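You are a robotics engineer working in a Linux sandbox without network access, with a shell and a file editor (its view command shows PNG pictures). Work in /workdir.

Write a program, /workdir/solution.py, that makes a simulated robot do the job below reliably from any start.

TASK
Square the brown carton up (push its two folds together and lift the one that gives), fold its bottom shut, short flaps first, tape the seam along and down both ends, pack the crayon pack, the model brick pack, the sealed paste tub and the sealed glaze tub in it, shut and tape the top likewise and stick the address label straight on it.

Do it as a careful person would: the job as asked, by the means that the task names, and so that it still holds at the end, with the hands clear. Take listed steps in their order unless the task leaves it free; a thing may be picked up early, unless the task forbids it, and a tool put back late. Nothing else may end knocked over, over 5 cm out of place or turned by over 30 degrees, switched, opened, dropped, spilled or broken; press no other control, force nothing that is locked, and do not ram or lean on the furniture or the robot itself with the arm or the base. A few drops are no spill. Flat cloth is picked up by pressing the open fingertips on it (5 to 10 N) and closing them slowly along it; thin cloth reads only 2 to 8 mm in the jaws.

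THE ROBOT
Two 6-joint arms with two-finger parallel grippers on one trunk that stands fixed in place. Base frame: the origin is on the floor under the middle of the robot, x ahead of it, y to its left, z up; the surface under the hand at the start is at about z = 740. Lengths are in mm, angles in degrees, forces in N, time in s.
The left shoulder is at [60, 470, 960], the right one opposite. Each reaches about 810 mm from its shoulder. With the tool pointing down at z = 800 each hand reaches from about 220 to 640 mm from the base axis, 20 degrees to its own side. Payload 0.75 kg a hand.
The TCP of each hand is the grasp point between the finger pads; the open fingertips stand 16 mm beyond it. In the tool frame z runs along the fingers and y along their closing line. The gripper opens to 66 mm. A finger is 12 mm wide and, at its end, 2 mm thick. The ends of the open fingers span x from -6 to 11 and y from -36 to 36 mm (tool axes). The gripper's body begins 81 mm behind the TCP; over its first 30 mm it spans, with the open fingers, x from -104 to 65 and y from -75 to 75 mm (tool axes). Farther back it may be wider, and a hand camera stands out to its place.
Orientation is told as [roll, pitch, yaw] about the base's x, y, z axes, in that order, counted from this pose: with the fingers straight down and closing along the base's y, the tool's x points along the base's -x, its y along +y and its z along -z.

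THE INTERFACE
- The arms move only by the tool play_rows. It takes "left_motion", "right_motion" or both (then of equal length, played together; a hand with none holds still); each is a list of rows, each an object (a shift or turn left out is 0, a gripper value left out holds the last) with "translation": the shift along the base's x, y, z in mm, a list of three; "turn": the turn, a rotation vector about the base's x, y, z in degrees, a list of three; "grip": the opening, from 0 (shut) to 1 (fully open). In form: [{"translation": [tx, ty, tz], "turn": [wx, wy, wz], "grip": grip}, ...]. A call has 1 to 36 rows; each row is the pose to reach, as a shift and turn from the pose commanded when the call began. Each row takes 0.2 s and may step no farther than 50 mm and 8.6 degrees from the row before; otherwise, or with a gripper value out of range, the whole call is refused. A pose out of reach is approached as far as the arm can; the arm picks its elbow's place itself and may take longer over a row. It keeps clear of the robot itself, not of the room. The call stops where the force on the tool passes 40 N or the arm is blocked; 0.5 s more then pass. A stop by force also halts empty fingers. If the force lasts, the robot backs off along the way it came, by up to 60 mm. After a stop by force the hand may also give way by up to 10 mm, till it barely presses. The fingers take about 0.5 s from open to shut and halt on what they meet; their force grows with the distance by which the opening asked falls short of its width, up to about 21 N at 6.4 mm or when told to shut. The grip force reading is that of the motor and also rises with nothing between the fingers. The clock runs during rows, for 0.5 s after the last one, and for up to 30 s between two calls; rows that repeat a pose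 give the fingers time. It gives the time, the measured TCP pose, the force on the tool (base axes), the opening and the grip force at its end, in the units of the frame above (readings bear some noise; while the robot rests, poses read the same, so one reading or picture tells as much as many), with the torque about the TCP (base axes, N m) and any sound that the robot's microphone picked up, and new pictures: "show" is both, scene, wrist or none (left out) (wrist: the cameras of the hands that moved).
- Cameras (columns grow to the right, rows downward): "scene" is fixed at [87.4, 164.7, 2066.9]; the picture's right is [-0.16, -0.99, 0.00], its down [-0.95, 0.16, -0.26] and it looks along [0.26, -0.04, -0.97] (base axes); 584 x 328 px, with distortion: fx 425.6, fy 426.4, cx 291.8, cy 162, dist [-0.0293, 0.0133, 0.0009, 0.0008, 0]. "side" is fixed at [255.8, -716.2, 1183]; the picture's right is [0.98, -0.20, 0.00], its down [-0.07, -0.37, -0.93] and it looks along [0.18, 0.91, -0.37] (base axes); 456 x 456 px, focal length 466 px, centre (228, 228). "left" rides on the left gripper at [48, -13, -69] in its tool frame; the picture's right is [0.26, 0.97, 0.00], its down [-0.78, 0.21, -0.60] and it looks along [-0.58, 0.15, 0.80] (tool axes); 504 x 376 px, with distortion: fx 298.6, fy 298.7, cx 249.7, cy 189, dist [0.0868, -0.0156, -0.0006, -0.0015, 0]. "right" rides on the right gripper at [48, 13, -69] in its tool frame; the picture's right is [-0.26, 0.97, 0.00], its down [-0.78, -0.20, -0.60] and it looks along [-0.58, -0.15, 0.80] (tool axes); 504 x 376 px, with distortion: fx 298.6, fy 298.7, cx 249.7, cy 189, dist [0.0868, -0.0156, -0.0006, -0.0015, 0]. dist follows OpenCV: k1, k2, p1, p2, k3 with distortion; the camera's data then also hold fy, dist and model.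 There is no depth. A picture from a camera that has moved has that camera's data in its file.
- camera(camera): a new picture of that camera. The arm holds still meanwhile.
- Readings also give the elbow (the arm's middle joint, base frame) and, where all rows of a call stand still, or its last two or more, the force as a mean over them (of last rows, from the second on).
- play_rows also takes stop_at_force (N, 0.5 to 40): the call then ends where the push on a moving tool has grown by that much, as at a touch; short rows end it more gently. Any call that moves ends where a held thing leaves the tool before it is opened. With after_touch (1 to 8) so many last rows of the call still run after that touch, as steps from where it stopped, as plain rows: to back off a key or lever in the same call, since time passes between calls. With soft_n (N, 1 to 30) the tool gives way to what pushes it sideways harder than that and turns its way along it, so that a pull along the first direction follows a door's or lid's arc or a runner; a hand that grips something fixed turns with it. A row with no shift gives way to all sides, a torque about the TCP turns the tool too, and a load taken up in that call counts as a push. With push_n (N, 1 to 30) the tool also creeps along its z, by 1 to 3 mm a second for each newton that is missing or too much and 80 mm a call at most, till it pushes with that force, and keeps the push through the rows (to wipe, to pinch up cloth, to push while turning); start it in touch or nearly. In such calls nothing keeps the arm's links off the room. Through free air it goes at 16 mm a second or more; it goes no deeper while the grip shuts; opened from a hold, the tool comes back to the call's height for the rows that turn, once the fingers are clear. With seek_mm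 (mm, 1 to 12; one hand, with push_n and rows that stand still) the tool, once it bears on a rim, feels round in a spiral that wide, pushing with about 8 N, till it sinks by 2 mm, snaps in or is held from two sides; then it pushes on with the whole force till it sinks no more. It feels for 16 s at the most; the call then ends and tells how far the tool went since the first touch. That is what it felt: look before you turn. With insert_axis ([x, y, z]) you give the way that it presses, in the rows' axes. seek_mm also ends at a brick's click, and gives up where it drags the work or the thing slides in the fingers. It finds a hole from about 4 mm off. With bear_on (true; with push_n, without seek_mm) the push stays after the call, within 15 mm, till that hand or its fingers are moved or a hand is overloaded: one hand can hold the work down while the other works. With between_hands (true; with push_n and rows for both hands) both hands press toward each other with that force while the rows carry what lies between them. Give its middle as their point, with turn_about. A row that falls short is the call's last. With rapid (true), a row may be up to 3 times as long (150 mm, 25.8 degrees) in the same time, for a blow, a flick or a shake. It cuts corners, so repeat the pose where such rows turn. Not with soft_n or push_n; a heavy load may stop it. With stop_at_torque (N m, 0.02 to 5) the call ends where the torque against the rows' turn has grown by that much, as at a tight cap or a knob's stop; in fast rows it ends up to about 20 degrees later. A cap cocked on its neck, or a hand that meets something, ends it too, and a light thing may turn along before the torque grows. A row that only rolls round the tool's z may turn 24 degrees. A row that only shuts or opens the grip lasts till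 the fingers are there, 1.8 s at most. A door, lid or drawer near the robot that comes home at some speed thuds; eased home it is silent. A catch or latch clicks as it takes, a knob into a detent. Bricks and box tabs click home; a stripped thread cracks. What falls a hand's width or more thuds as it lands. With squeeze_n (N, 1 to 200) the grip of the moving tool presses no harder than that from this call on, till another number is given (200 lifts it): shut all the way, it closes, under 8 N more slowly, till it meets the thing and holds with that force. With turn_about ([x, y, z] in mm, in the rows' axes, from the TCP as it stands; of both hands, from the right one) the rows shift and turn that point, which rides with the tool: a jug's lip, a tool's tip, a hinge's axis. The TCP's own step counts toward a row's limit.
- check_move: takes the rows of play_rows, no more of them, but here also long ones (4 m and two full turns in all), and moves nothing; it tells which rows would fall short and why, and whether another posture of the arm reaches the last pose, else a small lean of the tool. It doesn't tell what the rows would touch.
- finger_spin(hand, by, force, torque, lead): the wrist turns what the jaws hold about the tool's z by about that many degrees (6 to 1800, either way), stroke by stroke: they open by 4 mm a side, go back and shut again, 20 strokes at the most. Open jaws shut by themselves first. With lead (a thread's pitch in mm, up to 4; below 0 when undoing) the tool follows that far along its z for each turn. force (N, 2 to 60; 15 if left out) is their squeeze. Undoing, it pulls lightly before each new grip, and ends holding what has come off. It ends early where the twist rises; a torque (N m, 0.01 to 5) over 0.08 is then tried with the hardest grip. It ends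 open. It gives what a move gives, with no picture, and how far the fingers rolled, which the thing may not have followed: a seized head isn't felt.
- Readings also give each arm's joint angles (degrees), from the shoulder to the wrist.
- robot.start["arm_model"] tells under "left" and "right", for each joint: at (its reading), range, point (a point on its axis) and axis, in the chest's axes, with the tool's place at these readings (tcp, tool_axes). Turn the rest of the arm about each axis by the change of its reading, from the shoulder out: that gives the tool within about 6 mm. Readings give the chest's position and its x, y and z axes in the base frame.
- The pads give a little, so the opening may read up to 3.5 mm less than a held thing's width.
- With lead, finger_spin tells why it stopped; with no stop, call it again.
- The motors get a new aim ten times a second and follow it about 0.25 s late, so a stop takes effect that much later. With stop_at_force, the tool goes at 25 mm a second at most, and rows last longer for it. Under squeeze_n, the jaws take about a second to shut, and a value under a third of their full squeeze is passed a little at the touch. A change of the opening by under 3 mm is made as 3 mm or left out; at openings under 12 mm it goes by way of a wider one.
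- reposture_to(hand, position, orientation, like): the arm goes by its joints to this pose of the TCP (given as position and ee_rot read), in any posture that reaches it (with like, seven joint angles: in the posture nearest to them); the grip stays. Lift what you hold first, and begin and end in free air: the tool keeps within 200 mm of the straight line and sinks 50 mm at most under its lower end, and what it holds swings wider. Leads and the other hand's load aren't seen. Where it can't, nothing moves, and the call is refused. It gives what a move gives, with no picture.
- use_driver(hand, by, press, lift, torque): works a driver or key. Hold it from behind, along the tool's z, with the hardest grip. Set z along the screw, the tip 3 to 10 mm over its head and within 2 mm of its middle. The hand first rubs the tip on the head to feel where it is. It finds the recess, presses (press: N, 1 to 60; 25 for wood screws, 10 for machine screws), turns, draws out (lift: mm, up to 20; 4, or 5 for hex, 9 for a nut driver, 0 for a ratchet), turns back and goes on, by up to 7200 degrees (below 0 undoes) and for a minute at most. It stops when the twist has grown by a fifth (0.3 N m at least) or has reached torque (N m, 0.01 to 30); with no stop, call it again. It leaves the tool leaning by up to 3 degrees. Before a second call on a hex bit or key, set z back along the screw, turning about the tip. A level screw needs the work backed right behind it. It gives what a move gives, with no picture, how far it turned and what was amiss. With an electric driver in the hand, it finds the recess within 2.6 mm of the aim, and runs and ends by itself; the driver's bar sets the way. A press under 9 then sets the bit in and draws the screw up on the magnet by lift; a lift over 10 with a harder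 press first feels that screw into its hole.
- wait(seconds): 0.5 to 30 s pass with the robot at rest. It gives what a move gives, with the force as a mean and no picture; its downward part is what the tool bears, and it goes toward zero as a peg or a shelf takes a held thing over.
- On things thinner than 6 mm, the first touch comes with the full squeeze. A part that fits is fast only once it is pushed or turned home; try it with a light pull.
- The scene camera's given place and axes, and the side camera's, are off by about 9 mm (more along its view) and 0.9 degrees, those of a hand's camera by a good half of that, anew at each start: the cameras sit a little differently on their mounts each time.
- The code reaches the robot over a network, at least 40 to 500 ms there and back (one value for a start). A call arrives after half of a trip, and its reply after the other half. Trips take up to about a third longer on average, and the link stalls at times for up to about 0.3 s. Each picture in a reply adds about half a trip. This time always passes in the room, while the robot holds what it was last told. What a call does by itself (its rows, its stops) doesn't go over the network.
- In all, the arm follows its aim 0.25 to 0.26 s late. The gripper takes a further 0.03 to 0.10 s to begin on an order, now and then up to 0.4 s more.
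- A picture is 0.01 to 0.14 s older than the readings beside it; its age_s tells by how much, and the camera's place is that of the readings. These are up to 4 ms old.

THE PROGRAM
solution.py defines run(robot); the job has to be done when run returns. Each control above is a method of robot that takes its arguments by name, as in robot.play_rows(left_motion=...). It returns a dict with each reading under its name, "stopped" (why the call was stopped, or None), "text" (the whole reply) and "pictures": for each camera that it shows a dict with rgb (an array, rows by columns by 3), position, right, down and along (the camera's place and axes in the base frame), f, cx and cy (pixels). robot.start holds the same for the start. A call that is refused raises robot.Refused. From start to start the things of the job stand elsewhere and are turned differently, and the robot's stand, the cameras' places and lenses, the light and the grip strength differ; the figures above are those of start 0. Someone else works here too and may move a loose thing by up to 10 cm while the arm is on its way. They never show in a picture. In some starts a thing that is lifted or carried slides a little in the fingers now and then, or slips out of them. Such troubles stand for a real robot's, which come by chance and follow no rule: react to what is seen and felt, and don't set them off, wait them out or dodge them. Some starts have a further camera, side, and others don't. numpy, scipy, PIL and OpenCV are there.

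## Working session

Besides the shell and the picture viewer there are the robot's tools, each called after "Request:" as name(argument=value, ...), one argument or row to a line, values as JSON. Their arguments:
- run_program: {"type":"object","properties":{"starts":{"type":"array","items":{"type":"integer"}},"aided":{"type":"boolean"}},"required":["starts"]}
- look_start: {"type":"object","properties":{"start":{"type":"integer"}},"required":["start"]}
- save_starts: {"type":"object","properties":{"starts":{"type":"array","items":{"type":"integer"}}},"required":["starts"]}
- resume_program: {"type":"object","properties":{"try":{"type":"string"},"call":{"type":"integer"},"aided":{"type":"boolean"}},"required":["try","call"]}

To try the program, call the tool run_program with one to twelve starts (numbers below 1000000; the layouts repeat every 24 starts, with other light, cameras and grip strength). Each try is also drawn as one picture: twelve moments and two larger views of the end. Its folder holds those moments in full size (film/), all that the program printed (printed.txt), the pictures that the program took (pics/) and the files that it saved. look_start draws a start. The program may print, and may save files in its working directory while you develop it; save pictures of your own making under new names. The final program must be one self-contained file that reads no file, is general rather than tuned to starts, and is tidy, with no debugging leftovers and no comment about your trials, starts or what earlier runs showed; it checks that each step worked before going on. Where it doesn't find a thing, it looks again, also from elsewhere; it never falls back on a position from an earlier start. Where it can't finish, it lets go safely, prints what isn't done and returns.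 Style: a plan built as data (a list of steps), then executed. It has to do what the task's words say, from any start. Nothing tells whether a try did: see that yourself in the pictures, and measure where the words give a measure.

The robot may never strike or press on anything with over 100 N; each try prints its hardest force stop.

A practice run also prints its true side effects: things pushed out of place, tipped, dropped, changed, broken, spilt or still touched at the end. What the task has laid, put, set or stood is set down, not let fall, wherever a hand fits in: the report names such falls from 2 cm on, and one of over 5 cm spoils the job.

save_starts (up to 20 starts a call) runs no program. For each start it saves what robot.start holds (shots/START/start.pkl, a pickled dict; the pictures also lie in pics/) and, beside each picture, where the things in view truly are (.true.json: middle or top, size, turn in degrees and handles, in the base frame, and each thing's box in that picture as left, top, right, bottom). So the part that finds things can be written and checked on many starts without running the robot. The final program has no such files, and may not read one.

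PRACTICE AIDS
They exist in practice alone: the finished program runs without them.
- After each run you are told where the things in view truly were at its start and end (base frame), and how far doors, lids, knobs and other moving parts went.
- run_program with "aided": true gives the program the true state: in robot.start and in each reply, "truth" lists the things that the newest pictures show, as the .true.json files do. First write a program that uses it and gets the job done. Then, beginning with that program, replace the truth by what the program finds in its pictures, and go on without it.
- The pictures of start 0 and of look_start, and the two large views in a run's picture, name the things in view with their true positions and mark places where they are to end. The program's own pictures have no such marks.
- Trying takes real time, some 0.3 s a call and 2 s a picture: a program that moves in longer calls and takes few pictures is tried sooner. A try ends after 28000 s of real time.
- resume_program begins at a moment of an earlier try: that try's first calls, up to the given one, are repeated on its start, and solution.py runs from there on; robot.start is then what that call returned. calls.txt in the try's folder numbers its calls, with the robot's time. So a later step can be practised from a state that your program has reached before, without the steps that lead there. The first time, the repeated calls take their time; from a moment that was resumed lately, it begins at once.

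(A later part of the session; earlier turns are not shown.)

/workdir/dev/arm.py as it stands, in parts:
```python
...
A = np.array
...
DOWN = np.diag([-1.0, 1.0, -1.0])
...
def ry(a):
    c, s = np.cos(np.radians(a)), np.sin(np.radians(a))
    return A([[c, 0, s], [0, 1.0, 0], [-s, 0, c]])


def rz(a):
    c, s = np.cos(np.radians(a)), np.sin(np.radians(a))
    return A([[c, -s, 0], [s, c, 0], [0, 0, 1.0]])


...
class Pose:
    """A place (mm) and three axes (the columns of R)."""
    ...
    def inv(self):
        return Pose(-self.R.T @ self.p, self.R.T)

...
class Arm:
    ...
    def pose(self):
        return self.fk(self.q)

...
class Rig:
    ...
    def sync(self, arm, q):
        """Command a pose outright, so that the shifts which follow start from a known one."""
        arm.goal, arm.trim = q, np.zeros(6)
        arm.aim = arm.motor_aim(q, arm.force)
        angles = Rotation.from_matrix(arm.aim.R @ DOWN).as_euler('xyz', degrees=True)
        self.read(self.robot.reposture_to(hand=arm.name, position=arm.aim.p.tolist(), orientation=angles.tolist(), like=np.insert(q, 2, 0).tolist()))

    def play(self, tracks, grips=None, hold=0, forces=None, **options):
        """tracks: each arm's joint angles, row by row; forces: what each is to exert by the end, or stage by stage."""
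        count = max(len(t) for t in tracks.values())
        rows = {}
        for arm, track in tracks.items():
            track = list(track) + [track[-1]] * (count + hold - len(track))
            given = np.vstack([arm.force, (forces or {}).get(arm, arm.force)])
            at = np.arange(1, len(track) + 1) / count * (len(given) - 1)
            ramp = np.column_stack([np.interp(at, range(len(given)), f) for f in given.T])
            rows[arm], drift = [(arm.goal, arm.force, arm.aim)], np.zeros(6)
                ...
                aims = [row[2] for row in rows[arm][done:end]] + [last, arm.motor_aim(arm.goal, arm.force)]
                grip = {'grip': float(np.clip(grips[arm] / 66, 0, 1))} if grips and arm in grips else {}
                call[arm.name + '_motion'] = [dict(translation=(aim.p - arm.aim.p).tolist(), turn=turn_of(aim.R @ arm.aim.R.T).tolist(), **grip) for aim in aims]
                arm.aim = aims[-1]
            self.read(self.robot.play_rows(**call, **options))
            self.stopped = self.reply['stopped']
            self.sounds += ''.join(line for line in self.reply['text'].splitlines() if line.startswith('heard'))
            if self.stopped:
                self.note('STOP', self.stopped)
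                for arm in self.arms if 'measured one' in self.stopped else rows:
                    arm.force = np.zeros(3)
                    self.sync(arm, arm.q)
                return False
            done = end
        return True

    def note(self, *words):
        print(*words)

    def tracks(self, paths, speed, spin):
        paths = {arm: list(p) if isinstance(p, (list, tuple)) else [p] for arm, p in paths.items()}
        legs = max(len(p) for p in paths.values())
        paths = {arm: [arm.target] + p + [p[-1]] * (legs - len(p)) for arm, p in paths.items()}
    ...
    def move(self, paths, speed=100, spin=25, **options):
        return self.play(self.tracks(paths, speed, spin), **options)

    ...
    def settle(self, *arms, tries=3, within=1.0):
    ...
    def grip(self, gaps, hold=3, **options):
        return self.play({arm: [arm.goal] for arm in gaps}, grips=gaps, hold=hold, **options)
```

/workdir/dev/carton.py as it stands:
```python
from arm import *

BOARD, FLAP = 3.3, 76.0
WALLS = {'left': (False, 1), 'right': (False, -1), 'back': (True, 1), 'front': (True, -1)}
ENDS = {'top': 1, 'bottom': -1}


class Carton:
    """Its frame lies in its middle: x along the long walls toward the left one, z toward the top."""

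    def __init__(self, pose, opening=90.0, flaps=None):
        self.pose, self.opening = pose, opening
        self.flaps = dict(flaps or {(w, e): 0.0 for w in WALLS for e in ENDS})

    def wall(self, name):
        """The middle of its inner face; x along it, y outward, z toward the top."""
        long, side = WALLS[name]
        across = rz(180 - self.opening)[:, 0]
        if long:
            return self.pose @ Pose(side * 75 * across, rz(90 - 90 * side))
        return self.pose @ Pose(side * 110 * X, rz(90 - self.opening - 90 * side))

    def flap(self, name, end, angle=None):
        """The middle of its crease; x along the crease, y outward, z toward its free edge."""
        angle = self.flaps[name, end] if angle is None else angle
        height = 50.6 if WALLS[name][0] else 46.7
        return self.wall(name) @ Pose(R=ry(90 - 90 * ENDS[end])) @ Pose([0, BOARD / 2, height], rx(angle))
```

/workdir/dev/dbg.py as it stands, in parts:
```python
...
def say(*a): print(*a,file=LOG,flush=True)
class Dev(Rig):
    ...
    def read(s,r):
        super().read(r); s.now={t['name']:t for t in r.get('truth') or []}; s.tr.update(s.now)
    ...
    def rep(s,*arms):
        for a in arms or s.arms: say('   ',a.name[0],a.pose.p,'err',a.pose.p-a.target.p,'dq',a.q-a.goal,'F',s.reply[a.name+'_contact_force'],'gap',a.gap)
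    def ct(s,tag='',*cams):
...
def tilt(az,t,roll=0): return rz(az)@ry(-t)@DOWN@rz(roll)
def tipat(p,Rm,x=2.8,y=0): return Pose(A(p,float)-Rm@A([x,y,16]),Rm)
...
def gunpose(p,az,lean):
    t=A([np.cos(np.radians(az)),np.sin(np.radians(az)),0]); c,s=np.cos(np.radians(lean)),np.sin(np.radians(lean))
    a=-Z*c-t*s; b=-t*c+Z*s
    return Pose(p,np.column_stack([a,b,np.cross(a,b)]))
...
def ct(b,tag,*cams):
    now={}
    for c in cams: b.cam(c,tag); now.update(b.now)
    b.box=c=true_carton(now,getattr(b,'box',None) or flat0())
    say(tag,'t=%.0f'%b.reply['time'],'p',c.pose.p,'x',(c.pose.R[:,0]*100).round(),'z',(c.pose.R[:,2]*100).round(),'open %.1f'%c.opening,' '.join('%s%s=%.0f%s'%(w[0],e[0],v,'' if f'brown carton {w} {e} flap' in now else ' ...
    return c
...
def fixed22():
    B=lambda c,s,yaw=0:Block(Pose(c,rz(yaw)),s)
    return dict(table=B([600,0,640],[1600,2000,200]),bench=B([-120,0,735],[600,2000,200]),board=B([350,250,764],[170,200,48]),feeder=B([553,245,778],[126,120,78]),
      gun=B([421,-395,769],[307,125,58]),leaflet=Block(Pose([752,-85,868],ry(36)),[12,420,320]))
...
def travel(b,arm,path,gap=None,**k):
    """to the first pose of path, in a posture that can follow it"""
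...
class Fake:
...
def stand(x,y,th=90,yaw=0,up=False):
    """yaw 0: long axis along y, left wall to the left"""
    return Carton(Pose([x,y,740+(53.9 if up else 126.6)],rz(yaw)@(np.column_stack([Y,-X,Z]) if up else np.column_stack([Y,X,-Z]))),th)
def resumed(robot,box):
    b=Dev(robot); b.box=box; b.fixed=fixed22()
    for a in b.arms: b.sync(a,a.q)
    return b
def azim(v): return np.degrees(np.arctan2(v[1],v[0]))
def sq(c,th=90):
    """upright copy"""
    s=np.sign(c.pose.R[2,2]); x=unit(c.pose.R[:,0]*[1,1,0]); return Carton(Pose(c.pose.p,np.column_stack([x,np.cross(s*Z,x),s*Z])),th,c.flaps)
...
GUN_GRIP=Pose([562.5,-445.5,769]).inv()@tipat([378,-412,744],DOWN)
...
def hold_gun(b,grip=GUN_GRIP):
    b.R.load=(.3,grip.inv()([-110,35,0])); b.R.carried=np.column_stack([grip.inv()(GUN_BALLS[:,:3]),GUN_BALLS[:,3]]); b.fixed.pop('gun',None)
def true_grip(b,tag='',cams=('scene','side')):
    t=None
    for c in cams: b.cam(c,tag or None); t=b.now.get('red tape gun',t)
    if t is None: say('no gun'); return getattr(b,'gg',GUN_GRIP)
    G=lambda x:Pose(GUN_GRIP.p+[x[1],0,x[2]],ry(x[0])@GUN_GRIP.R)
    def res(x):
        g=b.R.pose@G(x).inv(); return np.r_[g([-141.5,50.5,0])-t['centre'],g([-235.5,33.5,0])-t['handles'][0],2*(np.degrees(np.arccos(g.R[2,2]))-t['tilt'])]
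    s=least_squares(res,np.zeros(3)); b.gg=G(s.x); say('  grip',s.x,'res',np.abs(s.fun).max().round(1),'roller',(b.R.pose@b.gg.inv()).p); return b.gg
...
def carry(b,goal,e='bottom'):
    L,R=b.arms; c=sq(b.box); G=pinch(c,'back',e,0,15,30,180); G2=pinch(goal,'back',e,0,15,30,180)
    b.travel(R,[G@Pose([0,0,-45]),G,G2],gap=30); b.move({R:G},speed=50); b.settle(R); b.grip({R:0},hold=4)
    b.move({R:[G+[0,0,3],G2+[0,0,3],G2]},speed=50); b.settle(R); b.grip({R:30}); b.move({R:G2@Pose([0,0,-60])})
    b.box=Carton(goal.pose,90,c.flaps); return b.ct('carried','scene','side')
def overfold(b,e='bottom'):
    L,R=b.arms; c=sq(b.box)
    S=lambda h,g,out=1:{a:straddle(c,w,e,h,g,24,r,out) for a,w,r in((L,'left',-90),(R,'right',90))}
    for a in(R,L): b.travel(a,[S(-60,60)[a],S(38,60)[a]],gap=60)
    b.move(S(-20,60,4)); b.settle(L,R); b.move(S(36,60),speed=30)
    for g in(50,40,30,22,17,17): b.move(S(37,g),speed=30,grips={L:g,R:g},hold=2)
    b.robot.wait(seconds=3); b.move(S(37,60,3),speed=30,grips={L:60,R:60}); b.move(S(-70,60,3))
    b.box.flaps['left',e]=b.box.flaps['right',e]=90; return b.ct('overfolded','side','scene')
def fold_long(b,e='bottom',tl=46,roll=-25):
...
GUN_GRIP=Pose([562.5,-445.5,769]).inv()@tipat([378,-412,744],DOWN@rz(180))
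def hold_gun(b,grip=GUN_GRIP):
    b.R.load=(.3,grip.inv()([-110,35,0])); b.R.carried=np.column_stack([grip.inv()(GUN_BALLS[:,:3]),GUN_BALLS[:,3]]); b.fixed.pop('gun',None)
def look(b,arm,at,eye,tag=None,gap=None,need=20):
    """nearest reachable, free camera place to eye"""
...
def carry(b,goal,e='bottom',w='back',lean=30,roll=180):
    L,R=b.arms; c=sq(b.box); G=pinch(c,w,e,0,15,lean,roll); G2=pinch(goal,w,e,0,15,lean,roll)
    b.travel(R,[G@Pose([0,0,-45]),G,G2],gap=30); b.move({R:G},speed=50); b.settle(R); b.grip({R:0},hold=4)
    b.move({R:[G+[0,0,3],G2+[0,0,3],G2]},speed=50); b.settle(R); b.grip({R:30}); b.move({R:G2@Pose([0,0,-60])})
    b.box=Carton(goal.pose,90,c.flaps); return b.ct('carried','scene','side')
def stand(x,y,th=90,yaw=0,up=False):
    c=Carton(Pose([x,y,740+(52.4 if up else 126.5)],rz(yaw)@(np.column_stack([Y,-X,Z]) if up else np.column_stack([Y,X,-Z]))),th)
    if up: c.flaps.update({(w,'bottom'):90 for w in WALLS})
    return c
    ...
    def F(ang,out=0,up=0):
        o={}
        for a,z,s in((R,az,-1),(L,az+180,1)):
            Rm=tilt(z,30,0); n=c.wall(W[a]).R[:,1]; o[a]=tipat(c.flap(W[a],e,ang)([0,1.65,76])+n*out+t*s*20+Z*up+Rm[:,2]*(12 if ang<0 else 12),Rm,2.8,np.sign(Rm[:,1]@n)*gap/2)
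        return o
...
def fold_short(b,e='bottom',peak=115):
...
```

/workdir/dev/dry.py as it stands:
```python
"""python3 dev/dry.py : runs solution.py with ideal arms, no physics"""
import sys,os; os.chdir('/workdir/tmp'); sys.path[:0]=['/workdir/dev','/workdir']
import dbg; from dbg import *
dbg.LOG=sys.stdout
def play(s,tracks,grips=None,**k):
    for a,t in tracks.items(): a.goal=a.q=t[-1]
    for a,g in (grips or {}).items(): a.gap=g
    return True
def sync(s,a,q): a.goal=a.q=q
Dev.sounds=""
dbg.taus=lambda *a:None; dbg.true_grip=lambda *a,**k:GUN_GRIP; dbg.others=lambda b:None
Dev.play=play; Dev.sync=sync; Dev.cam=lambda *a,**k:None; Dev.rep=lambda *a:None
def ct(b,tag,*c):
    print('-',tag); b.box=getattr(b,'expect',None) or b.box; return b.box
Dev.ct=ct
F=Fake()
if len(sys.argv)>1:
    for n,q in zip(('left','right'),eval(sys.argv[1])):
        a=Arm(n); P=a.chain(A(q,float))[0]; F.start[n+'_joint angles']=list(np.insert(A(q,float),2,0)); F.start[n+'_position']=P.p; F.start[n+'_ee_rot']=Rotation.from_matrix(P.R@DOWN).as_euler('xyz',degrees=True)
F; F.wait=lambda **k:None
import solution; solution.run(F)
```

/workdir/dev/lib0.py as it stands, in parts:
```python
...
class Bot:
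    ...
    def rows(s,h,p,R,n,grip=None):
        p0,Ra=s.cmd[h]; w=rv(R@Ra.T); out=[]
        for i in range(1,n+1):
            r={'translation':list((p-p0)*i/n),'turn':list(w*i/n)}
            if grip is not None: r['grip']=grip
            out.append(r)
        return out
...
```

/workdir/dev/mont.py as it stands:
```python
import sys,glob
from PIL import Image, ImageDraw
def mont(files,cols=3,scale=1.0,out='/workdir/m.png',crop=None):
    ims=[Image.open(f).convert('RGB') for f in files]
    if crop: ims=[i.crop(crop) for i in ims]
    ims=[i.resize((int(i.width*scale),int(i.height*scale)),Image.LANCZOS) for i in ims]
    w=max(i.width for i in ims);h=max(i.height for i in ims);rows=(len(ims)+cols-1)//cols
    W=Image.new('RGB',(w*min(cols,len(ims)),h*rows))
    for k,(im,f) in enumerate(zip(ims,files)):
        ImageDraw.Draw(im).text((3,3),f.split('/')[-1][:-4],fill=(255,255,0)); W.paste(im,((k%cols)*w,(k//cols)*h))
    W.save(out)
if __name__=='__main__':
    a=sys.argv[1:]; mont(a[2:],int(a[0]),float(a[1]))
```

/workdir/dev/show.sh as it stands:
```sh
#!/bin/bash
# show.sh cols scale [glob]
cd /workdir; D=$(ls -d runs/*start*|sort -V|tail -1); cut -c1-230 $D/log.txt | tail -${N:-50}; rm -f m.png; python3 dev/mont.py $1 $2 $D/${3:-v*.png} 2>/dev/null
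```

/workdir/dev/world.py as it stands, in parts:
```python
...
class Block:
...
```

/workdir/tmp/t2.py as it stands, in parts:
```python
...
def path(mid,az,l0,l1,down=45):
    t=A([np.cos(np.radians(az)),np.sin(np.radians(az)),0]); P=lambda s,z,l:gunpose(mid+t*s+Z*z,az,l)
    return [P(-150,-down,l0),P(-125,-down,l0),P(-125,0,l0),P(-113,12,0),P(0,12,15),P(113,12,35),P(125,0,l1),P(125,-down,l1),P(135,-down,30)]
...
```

Request:
resume_program(
  try="056_start22",
  call=567,
  aided=true,
)

```text
start 22: the program crashed; ended at 1129 s after 129 calls; force stops 6, the hardest at 46 N; side effects: none; picture: runs/057_start22/film.png
truly, at the start (base frame, mm): crayon pack middle [305.0, 290.0, 758.0], turned -90.0 degrees; brown carton inside top [350.0, -10.0, 818.0], turned -90.0 degrees; model brick pack middle [395.0, 200.0, 765.0], turned -90.0 degrees; sealed paste tub middle [395.0, 310.0, 768.0], turned -90.0 degrees; sealed glaze tub middle [305.0, 182.0, 767.0], turned -90.0 degrees; address label middle [529.0, 245.0, 815.0], turned -90.0 degrees; label feeder middle [555.0, 245.0, 777.0], turned -90.0 degrees; brown carton left bottom flap middle [310.0, 25.0, 748.0], turned to 0.0 degrees (shut 90.0, open 0.0); brown carton front bottom flap middle [306.0, -10.0, 742.0], turned to 0.0 degrees (shut 90.0, open 0.0); brown carton left wall middle [395.0, 25.0, 748.0], turned to 2.0 degrees (shut 90.0, open 0.0); order parts board middle [350.0, 250.0, 744.0], turned -90.0 degrees; brown carton back wall middle [395.0, -160.0, 751.0], turned to 178.0 degrees (shut 90.0, open 0.0); brown carton back bottom flap middle [306.0, -160.0, 751.0], turned to 0.0 degrees (shut 90.0, open 0.0); brown carton left top flap middle [480.0, 25.0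, 748.0], turned to 0.0 degrees (shut 90.0, open 0.0); brown carton front top flap middle [484.0, -10.0, 742.0], turned to 0.0 degrees (shut 90.0, open 0.0); brown carton right bottom flap middle [310.0, -195.0, 744.0], turned to -0.0 degrees (shut 90.0, open 0.0)
truly, at the end (base frame, mm): brown carton middle [501.0, -109.0, 792.0], turned -61.0 degrees; crayon pack middle [305.0, 288.0, 758.0], turned -91.0 degrees; brown carton inside top [434.0, -147.0, 748.0], turned -61.0 degrees; model brick pack middle [470.0, -143.0, 762.0], turned 30.0 degrees; sealed paste tub middle [405.0, -169.0, 763.0], turned -106.0 degrees; sealed glaze tub middle [422.0, -117.0, 765.0], turned 74.0 degrees; address label middle [529.0, 245.0, 815.0], turned -90.0 degrees; brown carton front top flap middle [497.0, -111.0, 881.0], turned to 6.7 degrees (shut 90.0, open 0.0); brown carton left top flap middle [378.0, -47.0, 877.0], turned to 1.4 degrees (shut 90.0, open 0.0); brown carton back top flap middle [363.0, -179.0, 881.0], turned to -0.4 degrees (shut 90.0, open 0.0); brown carton left wall middle [377.0, -46.0, 792.0], turned to 92.4 degrees (shut 90.0, open 0.0); brown carton right top flap middle [486.0, -240.0, 877.0], turned to 1.4 degrees (shut 90.0, open 0.0); brown carton back wall middle [364.0, -178.0, 792.0], turned to 87.6 degrees (shut 90.0, open 0.0); brown carton front bottom flap middle [467.0, -128.0, 742.0], turned to 90.0 degrees (shut 90.0, open 0.0); brown carton left bottom flap middle [395.0, -80.0, 745.0], turned to 89.7 degrees (shut 90.0, open 0.0); brown carton right wall middle [487.0, -241.0, 792.0], turned to 92.4 degrees (shut 90.0, open 0.0)
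truly, parts that move: brown carton left bottom flap turns from 90 (shut) to 0 (open) degrees: 0 at the start, 0 to 89.9 on the way, 89.7 at the end; brown carton front bottom flap turns from 90 (shut) to 0 (open) degrees: 0 at the start, 0 to 90.2 on the way, 90 at the end; brown carton left wall turns from 90 (shut) to 0 (open) degrees: 2 at the start, 2 to 92.4 on the way, 92.4 at the end; brown carton back wall turns from 90 (shut) to 0 (open) degrees: 178 at the start, 87.6 to 178 on the way, 87.6 at the end; brown carton back bottom flap turns from 90 (shut) to 0 (open) degrees: 0 at the start, 0 to 90.1 on the way, 90 at the end; brown carton left top flap turns from 90 (shut) to 0 (open) degrees: 0 at the start, -14.1 to 2.7 on the way, 1.4 at the end; brown carton front top flap turns from 90 (shut) to 0 (open) degrees: 0 at the start, -115.7 to 33.3 on the way, 6.7 at the end; brown carton right bottom flap turns from 90 (shut) to 0 (open) degrees: -0 at the start, -0 to 90.8 on the way, 89.7 at the end
raise [ 38.  51.  49.  31.  64. -62.] [ 45.  30.  79.  32.  53. -60.] room 19 J5 53 body 26 ('right', 'top') fing {('right', 'top'): 25, 'front': 27, 'right': 74}
raise [  38.   51.   49. -149.  -65.  118.] [  45.   30.   79. -148.  -54.  120.] room 19 J5 54 body 26 ('right', 'top') fing {('right', 'top'): 25, 'front': 27, 'right': 74}
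raise [ 64.  20. 105.  19.  32. -38.] [ 52.  24.  89.  20.  47. -47.] room 46 J5 32 body 25 ('left', 'top') fing {('left', 'top'): 25, 'back': 27, 'bench': 41}
raise [  64.   20.  105. -161.  -25.  142.] [  52.   24.   89. -160.  -40.  133.] room 12 J5 25 body 25 ('left', 'top') fing {('left', 'top'): 25, 'back': 27, 'bench': 41}
Traceback (most recent call last):
  File "solution.py", line 8, in run
    fold_short(b,'top'); overfold(b,'top'); fold_long(b,'top')
                                            ~~~~~~~~~^^^^^^^^^
  File "/workdir/dev/dbg.py", line 224, in fold_long
    for a in(R,L): b.travel(a,[F(0,22)[a],F(45)[a],F(92)[a]],gap=0)
                   ~~~~~~~~^^^^^^^^^^^^^^^^^^^^^^^^^^^^^^^^^^^^^^^^
  File "/workdir/dev/dbg.py", line 119, in travel
    if not c: raise Unreachable('no posture '+str([arm.ik(p).round() for p in path]))
              ^^^^^^^^^^^^^^^^^^^^^^^^^^^^^^^^^^^^^^^^^^^^^^^^^^^^^^^^^^^^^^^^^^^^^^^
arm.Unreachable: no posture [array([68., 64., 22., -9., 52., 32.]), array([62., 63., 25., -3., 51., 17.]), array([60., 72., 14., -1., 60., -4.])]
```

```bash
cd /workdir; N=70 dev/show.sh 6 0.45 'v*_side.png' | grep -v "off \[\|travel"; tail -1 runs/057_start22/calls.txt
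```

```text
start t=932 p [364.2  -0.4 792.3] x [ -9. 100.   0.] z [  0.  -0. 100.] open 92.4 lt=1 lb=90 rt=0 rb=90 bt=-66 bb=90 ft=-66 fb=90 rms 0.3
ra-53 t=968 p [363.9   0.1 792.4] x [ -9. 100.   0.] z [  0.  -0. 100.] open 92.4 lt=1 lb=90? rt=0 rb=90? bt=-52 bb=90 ft=-51 fb=90 rms 0.3
ra-40 t=970 p [363.9   0.1 792.4] x [ -9. 100.   0.] z [  0.  -0. 100.] open 92.4 lt=1 lb=90? rt=0 rb=90? bt=-39 bb=90 ft=-38 fb=90 rms 0.3
ra-27 t=972 p [363.8   0.3 792.4] x [ -9. 100.  -0.] z [ -0.   0. 100.] open 92.4 lt=1 lb=90? rt=0 rb=90? bt=-24 bb=90 ft=-24 fb=90 rms 0.3
ra-14 t=974 p [364.    2.9 792.3] x [-10. 100.  -0.] z [ -0.   0. 100.] open 92.4 lt=1 lb=90 rt=0 rb=90 bt=-9 bb=90? ft=-7 fb=90 rms 0.2
ra-1 t=976 p [364.6   1.5 792.4] x [ -9. 100.   0.] z [ -0.  -0. 100.] open 92.4 lt=1 lb=90 rt=0 rb=90 bt=3 bb=90 ft=7 fb=90 rms 0.2
ra11 t=978 p [366.    2.  792.3] x [ -6. 100.  -0.] z [ -0.   0. 100.] open 92.4 lt=1 lb=90 rt=0 rb=90 bt=18 bb=90 ft=23 fb=90 rms 0.3
ra25 t=980 p [367.   -0.5 792.5] x [ -5. 100.   0.] z [  0.  -0. 100.] open 92.4 lt=1 lb=90? rt=0 rb=90 bt=29 bb=90 ft=33 fb=90 rms 0.2
raised t=984 p [367.   -0.7 792.3] x [ -4. 100.   0.] z [ -0.  -0. 100.] open 92.4 lt=1 lb=90 rt=0 rb=90 bt=7 bb=90? ft=7 fb=90 rms 0.2
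carried t=1017 p [ 419.9 -139.1  792.4] x [-46.  89.  -0.] z [  0.   0. 100.] open 92.4 lt=1 lb=90? rt=0 rb=90 bt=-0 bb=90 ft=7 fb=90? rms 0.2
!! STOP stopped in row 5 (left hand): the force on the tool passed its limit at 40 N (the readings are from after the stop); the commanded pose is now the measured one
!! STOP stopped in row 7 (left hand): the force on the tool passed its limit at 40 N (the readings are from after the stop); the commanded pose is now the measured one
!! STOP stopped in row 7 (left hand): the force on the tool passed its limit at 40 N (the readings are from after the stop); the commanded pose is now the measured one
!! STOP stopped in row 9 (left hand): the force on the tool passed its limit at 40 N (the readings are from after the stop); the commanded pose is now the measured one
!! STOP stopped in row 10 (left hand): the force on the tool passed its limit at 46 N (the readings are from after the stop); the commanded pose is now the measured one
short t=1063 p [ 441.8 -176.7  792.3] x [-45.  89.   0.] z [  0.   0. 100.] open 92.4 lt=2 lb=90 rt=2 rb=90 bt=-0 bb=90? ft=7 fb=90? rms 0.2
!! STOP stopped in row 10 (left hand): the force on the tool passed its limit at 40 N (the readings are from after the stop); the commanded pose is now the measured one
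short2 t=1070 p [ 431.6 -148.4  792.4] x [-48.  88.  -0.] z [  0.   0. 100.] open 92.4 lt=3 lb=90 rt=2 rb=90 bt=-0 bb=90? ft=7 fb=90? rms 0.3
!! STOP stopped in row 2 (right hand): the held thing left the tool; the commanded pose is now the measured one
overfolded t=1118 p [ 435.  -150.6  792.3] x [-48.  87.   0.] z [ -0.  -0. 100.] open 92.4 lt=1 lb=90 rt=1 rb=90 bt=-0 bb=90? ft=7 fb=90? rms 0.3
696 1129.1 s reposture_to
```

```bash
cd /workdir; grep -v "play_rows$\|camera$\|reposture_to$\|wait$" runs/057_start22/calls.txt | head; diff <(head -567 runs/056_start22/calls.txt) <(head -567 runs/057_start22/calls.txt) | head -12; ls runs/057_start22/pics | wc -l;  ls runs/057_start22/pics | head -3; python3 dev/mont.py 4 0.6 runs/057_start22/v*short_*.png runs/057_start22/v*start_*.png
```

```text
491,495c491,495
< 491 763.6 s play_rows
< 492 767.1 s play_rows
< 493 770.2 s play_rows
< 494 773.2 s play_rows
< 495 774.0 s reposture_to
---
> 491 763.5 s play_rows
> 492 767.0 s play_rows
> 493 770.0 s play_rows
> 494 773.0 s play_rows
> 495 773.9 s reposture_to
54
629_side.json
629_side.png
632_scene.json
```

View /workdir/m.png

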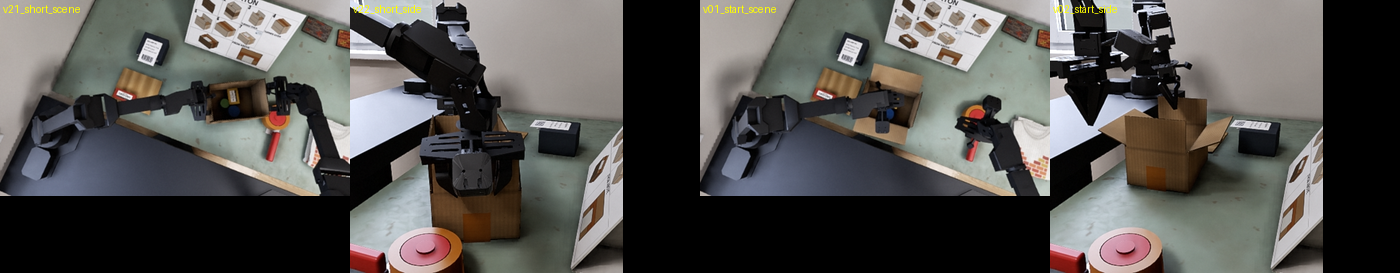

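```bash
cd /workdir
awk '$2>974 && $2<977.5' runs/057_start22/calls.txt
cat > solution.py <<'EOF'
import sys; sys.path.insert(0,'/workdir/dev')
from dbg import *
def run(robot):
    b=resumed(robot,stand(365,1,90,5,True)); L,R=b.arms; b.fixed['board']=Block(Pose([350,250,744]),[170,200,8])
    c=b.ct('start','scene','side'); b.move({L:L.target+[-35,0,0],R:R.target+[35,0,0]},speed=30); b.move({a:a.target+[0,0,40] for a in b.arms}); b.ct('rest','scene','side')
    b.travel(L,tipat([330,250,980],DOWN))
    carry(b,stand(412,-128,90,25,True),'top','back',-35,0)
    fold_short(b,'top'); overfold(b,'top'); fold_long(b,'top')
EOF
python3 dev/dry.py "[[56,22,93,19,44,-42],[43,34,70,31,58,-60]]" | grep -v "off \[" | tail -12
```

```text
596 974.3 s play_rows
597 974.4 s camera
598 974.5 s camera
599 976.2 s play_rows
600 976.3 s camera
601 976.4 s camera
- carried
  travel r 2 [16. 26. 85. 26. 73. 77.] [27. 29. 90. 29. 61. 83.] clear 24 ('right', 'top')
  travel l 1 [ 57.  28.  81.   1.  53. 168.] [ 58.  52.  49.   0.  61. 171.] clear 24 ('left', 'top')
- short
- short2
  travel r 1 [22. 25. 84. 29. 73. -7.] [ 22.  33.  91.  32.  60. -14.] clear 55 ('right', 'top')
  travel l 1 [57. 38. 61.  1. 61. 80.] [57. 45. 69.  2. 46. 78.] clear 55 ('left', 'top')
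- overfolded
  travel r 2 [  26.   48.   53.   50.   80. -119.] [  27.   34.   87.   47.   63. -104.] clear 6 ('front', 'top')
  travel l 2 [68. 48. 53. -6. 37. 29.] [ 59.  54.  49.   3.  43. -11.] clear 6 ('back', 'top')
- shut
- long
```

Request:
resume_program(
  try="057_start22",
  call=601,
  aided=true,
)

```text
start 22: the program ran to its end; ended at 1141 s after 104 calls; force stops 0; side effects: none; picture: runs/058_start22/film.png
truly, at the start (base frame, mm): crayon pack middle [305.0, 290.0, 758.0], turned -90.0 degrees; brown carton inside top [350.0, -10.0, 818.0], turned -90.0 degrees; model brick pack middle [395.0, 200.0, 765.0], turned -90.0 degrees; sealed paste tub middle [395.0, 310.0, 768.0], turned -90.0 degrees; sealed glaze tub middle [305.0, 182.0, 767.0], turned -90.0 degrees; address label middle [529.0, 245.0, 815.0], turned -90.0 degrees; label feeder middle [555.0, 245.0, 777.0], turned -90.0 degrees; brown carton left bottom flap middle [310.0, 25.0, 748.0], turned to 0.0 degrees (shut 90.0, open 0.0); brown carton front bottom flap middle [306.0, -10.0, 742.0], turned to 0.0 degrees (shut 90.0, open 0.0); brown carton left wall middle [395.0, 25.0, 748.0], turned to 2.0 degrees (shut 90.0, open 0.0); order parts board middle [350.0, 250.0, 744.0], turned -90.0 degrees; brown carton back wall middle [395.0, -160.0, 751.0], turned to 178.0 degrees (shut 90.0, open 0.0); brown carton back bottom flap middle [306.0, -160.0, 751.0], turned to 0.0 degrees (shut 90.0, open 0.0); brown carton left top flap middle [480.0, 25.0, 748.0], turned to 0.0 degrees (shut 90.0, open 0.0); brown carton front top flap middle [484.0, -10.0, 742.0], turned to 0.0 degrees (shut 90.0, open 0.0); brown carton right bottom flap middle [310.0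, -195.0, 744.0], turned to -0.0 degrees (shut 90.0, open 0.0)
truly, at the end (base frame, mm): brown carton middle [486.0, -102.0, 792.0], turned -61.0 degrees; crayon pack middle [305.0, 288.0, 758.0], turned -91.0 degrees; brown carton inside top [419.0, -139.0, 748.0], turned -61.0 degrees; model brick pack middle [454.0, -133.0, 762.0], turned 30.0 degrees; sealed paste tub middle [389.0, -157.0, 764.0], turned -106.0 degrees; sealed glaze tub middle [407.0, -108.0, 766.0], turned 72.0 degrees; address label middle [529.0, 245.0, 815.0], turned -90.0 degrees; brown carton front top flap middle [501.0, -94.0, 877.0], turned to -25.8 degrees (shut 90.0, open 0.0); brown carton back top flap middle [335.0, -177.0, 878.0], turned to -24.0 degrees (shut 90.0, open 0.0); brown carton left top flap middle [381.0, -72.0, 843.0], turned to 83.7 degrees (shut 90.0, open 0.0); brown carton right top flap middle [454.0, -200.0, 837.0], turned to 93.7 degrees (shut 90.0, open 0.0); brown carton back wall middle [348.0, -170.0, 793.0], turned to 87.7 degrees (shut 90.0, open 0.0); brown carton left wall middle [364.0, -38.0, 793.0], turned to 92.3 degrees (shut 90.0, open 0.0); brown carton right wall middle [471.0, -234.0, 793.0], turned to 92.3 degrees (shut 90.0, open 0.0); brown carton front bottom flap middle [453.0, -121.0, 742.0], turned to 89.9 degrees (shut 90.0, open 0.0); brown carton back bottom flap middle [382.0, -152.0, 742.0], turned to 89.9 degrees (shut 90.0, open 0.0)
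truly, parts that move: brown carton left bottom flap turns from 90 (shut) to 0 (open) degrees: 0 at the start, 0 to 89.8 on the way, 89.7 at the end; brown carton front bottom flap turns from 90 (shut) to 0 (open) degrees: 0 at the start, 0 to 90.1 on the way, 89.9 at the end; brown carton left wall turns from 90 (shut) to 0 (open) degrees: 2 at the start, 2 to 92.4 on the way, 92.3 at the end; brown carton back wall turns from 90 (shut) to 0 (open) degrees: 178 at the start, 87.6 to 178 on the way, 87.7 at the end; brown carton back bottom flap turns from 90 (shut) to 0 (open) degrees: 0 at the start, 0 to 90 on the way, 89.9 at the end; brown carton left top flap turns from 90 (shut) to 0 (open) degrees: 0 at the start, 0 to 162.8 on the way, 83.7 at the end; brown carton front top flap turns from 90 (shut) to 0 (open) degrees: 0 at the start, -71.9 to 6.8 on the way, -25.8 at the end; brown carton right bottom flap turns from 90 (shut) to 0 (open) degrees: -0 at the start, -0 to 89.8 on the way, 89.7 at the end
```

```bash
cd /workdir; N=70 dev/show.sh 6 0.45 'v*_side.png' | grep -v "off \[\|travel"; tail -1 runs/058_start22/calls.txt
```

```text
start t=978 p [365.    1.2 792.4] x [ -8. 100.  -0.] z [ -0.   0. 100.] open 92.4 lt=1 lb=90? rt=0 rb=90? bt=1 bb=90 ft=6 fb=90 rms 0.2
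rest t=982 p [365.    1.2 792.4] x [ -8. 100.  -0.] z [  0.   0. 100.] open 92.4 lt=1 lb=90? rt=0 rb=90? bt=-17 bb=90 ft=-13 fb=90 rms 0.2
carried t=1016 p [ 413.7 -127.9  792.6] x [-44.  90.  -0.] z [  0.   0. 100.] open 92.4 lt=1 lb=90? rt=0 rb=90 bt=-17 bb=90 ft=-14 fb=90? rms 0.3
short t=1047 p [ 413.2 -128.3  792.3] x [-47.  88.   0.] z [ -0.  -0. 100.] open 92.4 lt=114 lb=90 rt=113 rb=90 bt=-18 bb=90? ft=-14 fb=90? rms 0.2
short2 t=1051 p [ 413.2 -128.2  792.5] x [-47.  88.  -0.] z [  0.   0. 100.] open 92.4 lt=60 lb=90 rt=59 rb=90 bt=-18 bb=90? ft=-14 fb=90? rms 0.3
!! STOP stopped in row 5 (left hand): the held thing left the tool; the commanded pose is now the measured one
!! STOP stopped in row 5 (left hand): the held thing left the tool; the commanded pose is now the measured one
!! STOP stopped in row 2 (right hand): the held thing left the tool; the commanded pose is now the measured one
!! STOP stopped in row 2 (right hand): the held thing left the tool; the commanded pose is now the measured one
!! STOP stopped in row 2 (right hand): the held thing left the tool; the commanded pose is now the measured one
overfolded t=1099 p [ 415.7 -133.9  792.6] x [-48.  88.   0.] z [  0.   0. 100.] open 92.3 lt=84 lb=90 rt=94 rb=90 bt=-18 bb=90? ft=-14 fb=90? rms 0.3
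shut t=1130 p [ 416.7 -135.7  792.6] x [-48.  88.  -0.] z [  0.   0. 100.] open 92.3 lt=84 lb=90? rt=98 rb=90 bt=-24 bb=90? ft=-26 fb=90 rms 0.2
long t=1141 p [ 417.3 -136.1  792.6] x [-48.  88.  -0.] z [  0.   0. 100.] open 92.3 lt=84 lb=90? rt=94 rb=90? bt=-24 bb=90 ft=-26 fb=90 rms 0.2
705 1141.4 s camera
```

```bash
cd /workdir; python3 - <<'EOF'
s=open('dev/arm.py').read()
s=s.replace("""                self.note('STOP', self.stopped)
                for arm in self.arms if 'measured one' in self.stopped else rows:
                    arm.force = np.zeros(3)
                    self.sync(arm, arm.q)
                return False
""","""                self.note('STOP', self.stopped)
                if 'left the tool' in self.stopped and persist:
                    done = min(done + int(self.stopped.split()[3]) - 1, count - 1)
                    for arm in self.arms:
                        if arm in rows:
                            arm.goal, arm.force, _ = rows[arm][done - 1]
                        self.sync(arm, arm.goal)
                    persist -= 1
                    continue
                for arm in self.arms if 'measured one' in self.stopped else rows:
                    arm.force = np.zeros(3)
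                    self.sync(arm, arm.q)
                return False
""").replace("hold=0, forces=None, **options):\n        \"\"\"tracks","hold=0, forces=None, persist=4, **options):\n        \"\"\"tracks")
open('dev/arm.py','w').write(s)
s=open('dev/dbg.py').read()
s=s.replace("""    for a in(R,L): b.travel(a,[F(0,22)[a],F(45)[a],F(92)[a]],gap=0)
    b.move(F(0,16)); b.settle(L,R)
    for ang in(15,30,45,60,75,90)""","""    a0=min(0,c.flaps[far,e],c.flaps[near,e])
    for a in(R,L): b.travel(a,[F(a0,22)[a],F(45)[a],F(92)[a]],gap=0)
    b.move(F(a0,16)); b.settle(L,R)
    for ang in(a0/2,0,15,30,45,60,75,90)""")
s+='''
def tape(b,e,G0=Pose([562.5,-445.5,769]),down=62):
    global GUN_GRIP
    L,R=b.arms; c=sq(b.box); az=azim(c.pose.R[:,0]); t=c.pose.R[:,0]; n=np.cross(t,Z); mid=c.pose.p+Z*52.3
    H=lambda z,s=75:tipat(mid+t*s+Z*z,tilt(az+180,30,0),7.7)
    H2=lambda z,back=0:tipat(mid+t*55+n*56+Z*z,tilt(-106,62,0),7.7)@Pose([0,0,-back])
    G=tipat([378,-412,744.5],ry(9)@DOWN@rz(180)); g=GUN_GRIP
    b.travel(R,[G+[0,0,90],G],gap=60); b.move({R:G+[0,0,20]}); b.settle(R); b.move({R:G},speed=40); b.grip({R:0},hold=4)
    hold_gun(b); b.move({R:G+[0,0,70]},speed=100)
    P=lambda s,z,l:gunpose(mid+t*s+Z*z,az,l)@g
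    W=125.3
    b.travel(R,[P(-170,-30,-30),P(-W,-55,-35),P(0,12,10),P(W,0,58),P(W,-down,58)]); g=true_grip(b,'gun'); R.point=g.inv().p
    b.travel(L,[H(70),H(-5)],gap=66); b.move({L:H(42)}); b.settle(L)
    b.move({L:H(0)},speed=25,forces={L:-Z*24}); c=sq(b.ct('held','scene','side')); b.rep()
    az=azim(c.pose.R[:,0]); t=c.pose.R[:,0]; n=np.cross(t,Z); mid=c.pose.p+Z*52.3; b.box.flaps['front',e]=b.box.flaps['back',e]=90
    def st(tag,*cams):
        s=b.sounds; b.ct(tag,'scene',*cams); true_grip(b,cams=('scene',)); b.rep(R); say('     ',s.count('rip'),'snap' in s)
    b.move({R:P(-W-20,-down,-35)}); b.settle(R); g=true_grip(b); R.point=g.inv().p
    b.move({R:P(-W,-down,-35)},speed=15); b.move({R:P(-W,-down,-35)},forces={R:t*7},hold=3); st('on')
    b.move({R:P(-W,0,-35)},speed=20); st('up')
    for a,l in((30,-30),(60,-15),(90,0)):
        u=np.radians(a); b.move({R:P(-113.3-12*np.cos(u),12*np.sin(u)+2,l)},speed=15,forces={R:t*8*np.cos(u)-Z*8*np.sin(u)**2})
    b.move({R:P(-10,12,5)},speed=25); st('mid')
    b.move({L:H(40,85)},speed=40,forces={L:0*Z}); b.fixed['lane']=Block(Pose(mid+t*250+Z*60,rz(az)),[400,70,320])
    b.travel(L,[H2(25,70),H2(0)],gap=0); del b.fixed['lane']; b.rep(R)
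    b.move({R:[P(60,12,30),P(100,12,52)]},speed=25); st('s100')
    b.move({L:H2(12)}); b.settle(L); b.move({L:H2(0)},speed=20,forces={L:-Z*20}); b.rep(L); b.ct('held2','side')
    for a,l,f in((0,56,7),(30,58,7),(60,58,7),(90,58,7)):
        u=np.radians(a); b.move({R:P(113.3+12*np.sin(u),12*np.cos(u),l)},speed=15,forces={R:-t*f*np.sin(u)-Z*f*np.cos(u)}); st('e%d'%a)
    b.move({R:P(W,-down,58)},speed=20); st('down','side')
    for l in (52,46,40,35,30):
        b.move({R:P(W,-down,l)},speed=20,spin=8); s=b.sounds; st('l%d'%l)
        if 'snap' in s: break
    b.move({R:P(W,-down,l)},forces={R:0*t}); b.move({R:P(W+25,-down+10,l+5)},speed=30); st('off')
    b.move({L:H2(25,60)},speed=40,forces={L:0*Z}); b.travel(L,tipat([480,420,950],tilt(-30,10,0)))
    b.move({R:[P(W+15,30,30),P(0,80,0)]},speed=60); st('clear'); R.point=A([2.8,0,16])
    G=G0@g; b.travel(R,[G+[0,0,80],G+[0,0,5]]); b.move({R:G+[0,0,20]},speed=50); b.move({R:G},speed=20); R.load=None; R.carried=np.zeros((0,4)); b.grip({R:50}); b.move({R:R.target+[0,0,110]}); b.fixed['gun']=fixed22()['gun']
    w=mid+t*113.3-Z*45; b.look(L,w,w+t*160+n*20+Z*85,"wall"); b.ct('taped','side','scene')
'''
open('dev/dbg.py','w').write(s)
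EOF
cat > solution.py <<'EOF'
import sys; sys.path.insert(0,'/workdir/dev')
from dbg import *
def run(robot):
    b=resumed(robot,stand(417,-136,90,28,True)); L,R=b.arms; b.fixed['board']=Block(Pose([350,250,744]),[170,200,8]); b.box.flaps.update({('back','top'):-25,('front','top'):-25,('left','top'):88,('right','top'):88})
    c=b.ct('start','scene','side')
    b.travel(L,tipat([330,250,980],DOWN)); carry(b,stand(412,-125,90,26,True),'top','back',-35,0)
    overfold(b,'top'); fold_long(b,'top'); tape(b,'top')
EOF
python3 dev/dry.py "[[62,45,50,0,50,10],[26,34,80,47,63,-104]]" | grep -v "off \[" | grep -v '^- \|False$' | tail -22
```

```text
  travel l 1 [ 39.   1. 101.  -3.  82.  38.] [ 39.   1. 101.  -3.  82.  38.] clear 149 bench
  travel r 2 [  24.   -3.  130.   60.   45. -137.] [  31.   15.  108.   45.   60. -104.] clear 15 ('back', 'top')
  travel r 1 [22. 25. 83. 29. 74. -7.] [ 22.  34.  89.  31.  60. -14.] clear 58 ('right', 'top')
  travel l 1 [57. 37. 63.  1. 60. 81.] [57. 44. 70.  1. 46. 80.] clear 58 ('left', 'top')
  travel r 2 [  26.   58.   36.   49.   85. -112.] [  28.   35.   86.   46.   64. -104.] clear -4 ('front', 'top')
  travel l 2 [ 70.  49.  53. -11.  36.  33.] [60. 53. 50.  2. 42. -9.] clear -4 ('back', 'top')
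  travel r 2 [   8.   12.  118.    5.   58. -169.] [   8.   25.  120.    6.   43. -170.] clear 36 gun
  travel r 2 [ -2.  20. 130. -27. -65.  48.] [  82.   51.   79.   71.  -66. -100.] clear 43 right
  travel l 1 [ 58.  37.  64.   2.  53. -10.] [ 58.  42.  70.   3.  42. -11.] clear 29 ('front', 'top')
  travel l 1 [  32.   47.   65.   65.   70. -103.] [  39.   57.   57.   67.   64. -103.] clear 37 lane
  travel l 1 [  6.  10.  95.   2.  69. -27.] [  6.  10.  95.   2.  69. -27.] clear 146 bench
  travel r 2 [   9.    8.  126.    4.   46. -168.] [   9.   20.  128.    4.   31. -168.] clear 77 table
  look cost 0
  travel l 1 [ 52.  23. 104.  14.  34. -48.] [ 52.  23. 104.  14.  34. -48.] clear 86 left
```

```bash
cd /workdir; sed -i 's|\[F(a0,22)\[a\]|[F(a0,24,72)[a]|; s|b.move(F(a0,16)); b.settle|b.move(F(a0,18,70)); b.settle|' dev/dbg.py; python3 dev/dry.py "[[62,45,50,0,50,10],[26,34,80,47,63,-104]]" | grep -v "off \[" | grep -v '^- \|False$' | sed -n '5,6p;$p'
```

```text
  travel r 2 [  26.   61.   29.   49.   89. -109.] [  28.   35.   86.   46.   64. -104.] clear 5 ('front', 'top')
  travel l 2 [ 71.  49.  52. -11.  38.  34.] [60. 53. 50.  2. 42. -9.] clear 5 ('back', 'top')
  travel l 1 [ 52.  23. 104.  14.  34. -48.] [ 52.  23. 104.  14.  34. -48.] clear 86 left
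```

Request:
resume_program(
  try="058_start22",
  call=705,
  aided=true,
)

```text
start 22: the program ran to its end; ended at 1460 s after 194 calls; force stops 0; side effects: none; picture: runs/059_start22/film.png
truly, at the start (base frame, mm): crayon pack middle [305.0, 290.0, 758.0], turned -90.0 degrees; brown carton inside top [350.0, -10.0, 818.0], turned -90.0 degrees; model brick pack middle [395.0, 200.0, 765.0], turned -90.0 degrees; sealed paste tub middle [395.0, 310.0, 768.0], turned -90.0 degrees; sealed glaze tub middle [305.0, 182.0, 767.0], turned -90.0 degrees; address label middle [529.0, 245.0, 815.0], turned -90.0 degrees; label feeder middle [555.0, 245.0, 777.0], turned -90.0 degrees; brown carton left bottom flap middle [310.0, 25.0, 748.0], turned to 0.0 degrees (shut 90.0, open 0.0); brown carton front bottom flap middle [306.0, -10.0, 742.0], turned to 0.0 degrees (shut 90.0, open 0.0); brown carton left wall middle [395.0, 25.0, 748.0], turned to 2.0 degrees (shut 90.0, open 0.0); order parts board middle [350.0, 250.0, 744.0], turned -90.0 degrees; brown carton back wall middle [395.0, -160.0, 751.0], turned to 178.0 degrees (shut 90.0, open 0.0); brown carton back bottom flap middle [306.0, -160.0, 751.0], turned to 0.0 degrees (shut 90.0, open 0.0); brown carton left top flap middle [480.0, 25.0, 748.0], turned to 0.0 degrees (shut 90.0, open 0.0); brown carton front top flap middle [484.0, -10.0, 742.0], turned to 0.0 degrees (shut 90.0, open 0.0); brown carton right bottom flap middle [310.0, -195.0, 744.0], turned to -0.0 degrees (shut 90.0, open 0.0)
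truly, at the end (base frame, mm): brown carton middle [501.0, -152.0, 792.0], turned -60.0 degrees; crayon pack middle [305.0, 288.0, 758.0], turned -91.0 degrees; brown carton inside top [435.0, -190.0, 748.0], turned -60.0 degrees; model brick pack middle [468.0, -182.0, 762.0], turned 33.0 degrees; sealed paste tub middle [403.0, -206.0, 763.0], turned -105.0 degrees; sealed glaze tub middle [421.0, -158.0, 766.0], turned 75.0 degrees; address label middle [529.0, 245.0, 815.0], turned -90.0 degrees; red tape gun middle [431.0, -394.0, 769.0], turned 0.0 degrees; brown carton left wall middle [377.0, -90.0, 792.0], turned to 92.4 degrees (shut 90.0, open 0.0); brown carton right wall middle [488.0, -285.0, 792.0], turned to 92.4 degrees (shut 90.0, open 0.0); brown carton right top flap middle [471.0, -251.0, 837.0], turned to 93.4 degrees (shut 90.0, open 0.0); brown carton back top flap middle [376.0, -216.0, 879.0], turned to 20.2 degrees (shut 90.0, open 0.0); brown carton back wall middle [365.0, -223.0, 792.0], turned to 87.6 degrees (shut 90.0, open 0.0); brown carton left top flap middle [395.0, -124.0, 840.0], turned to 88.8 degrees (shut 90.0, open 0.0); brown carton right bottom flap middle [471.0, -251.0, 745.0], turned to 89.7 degrees (shut 90.0, open 0.0); order parts board middle [350.0, 250.0, 744.0], turned -90.0 degrees
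truly, parts that move: brown carton left bottom flap turns from 90 (shut) to 0 (open) degrees: 0 at the start, 0 to 89.7 on the way, 89.7 at the end; brown carton front bottom flap turns from 90 (shut) to 0 (open) degrees: 0 at the start, 0 to 90 on the way, 90 at the end; brown carton left wall turns from 90 (shut) to 0 (open) degrees: 2 at the start, 2 to 92.4 on the way, 92.4 at the end; brown carton back wall turns from 90 (shut) to 0 (open) degrees: 178 at the start, 87.6 to 178 on the way, 87.6 at the end; brown carton back bottom flap turns from 90 (shut) to 0 (open) degrees: 0 at the start, 0 to 90 on the way, 90 at the end; brown carton left top flap turns from 90 (shut) to 0 (open) degrees: 0 at the start, 0 to 162.8 on the way, 88.8 at the end; brown carton front top flap turns from 90 (shut) to 0 (open) degrees: 0 at the start, -25.8 to 90.4 on the way, 39.9 at the end; brown carton right bottom flap turns from 90 (shut) to 0 (open) degrees: -0 at the start, -0 to 89.7 on the way, 89.7 at the end
```

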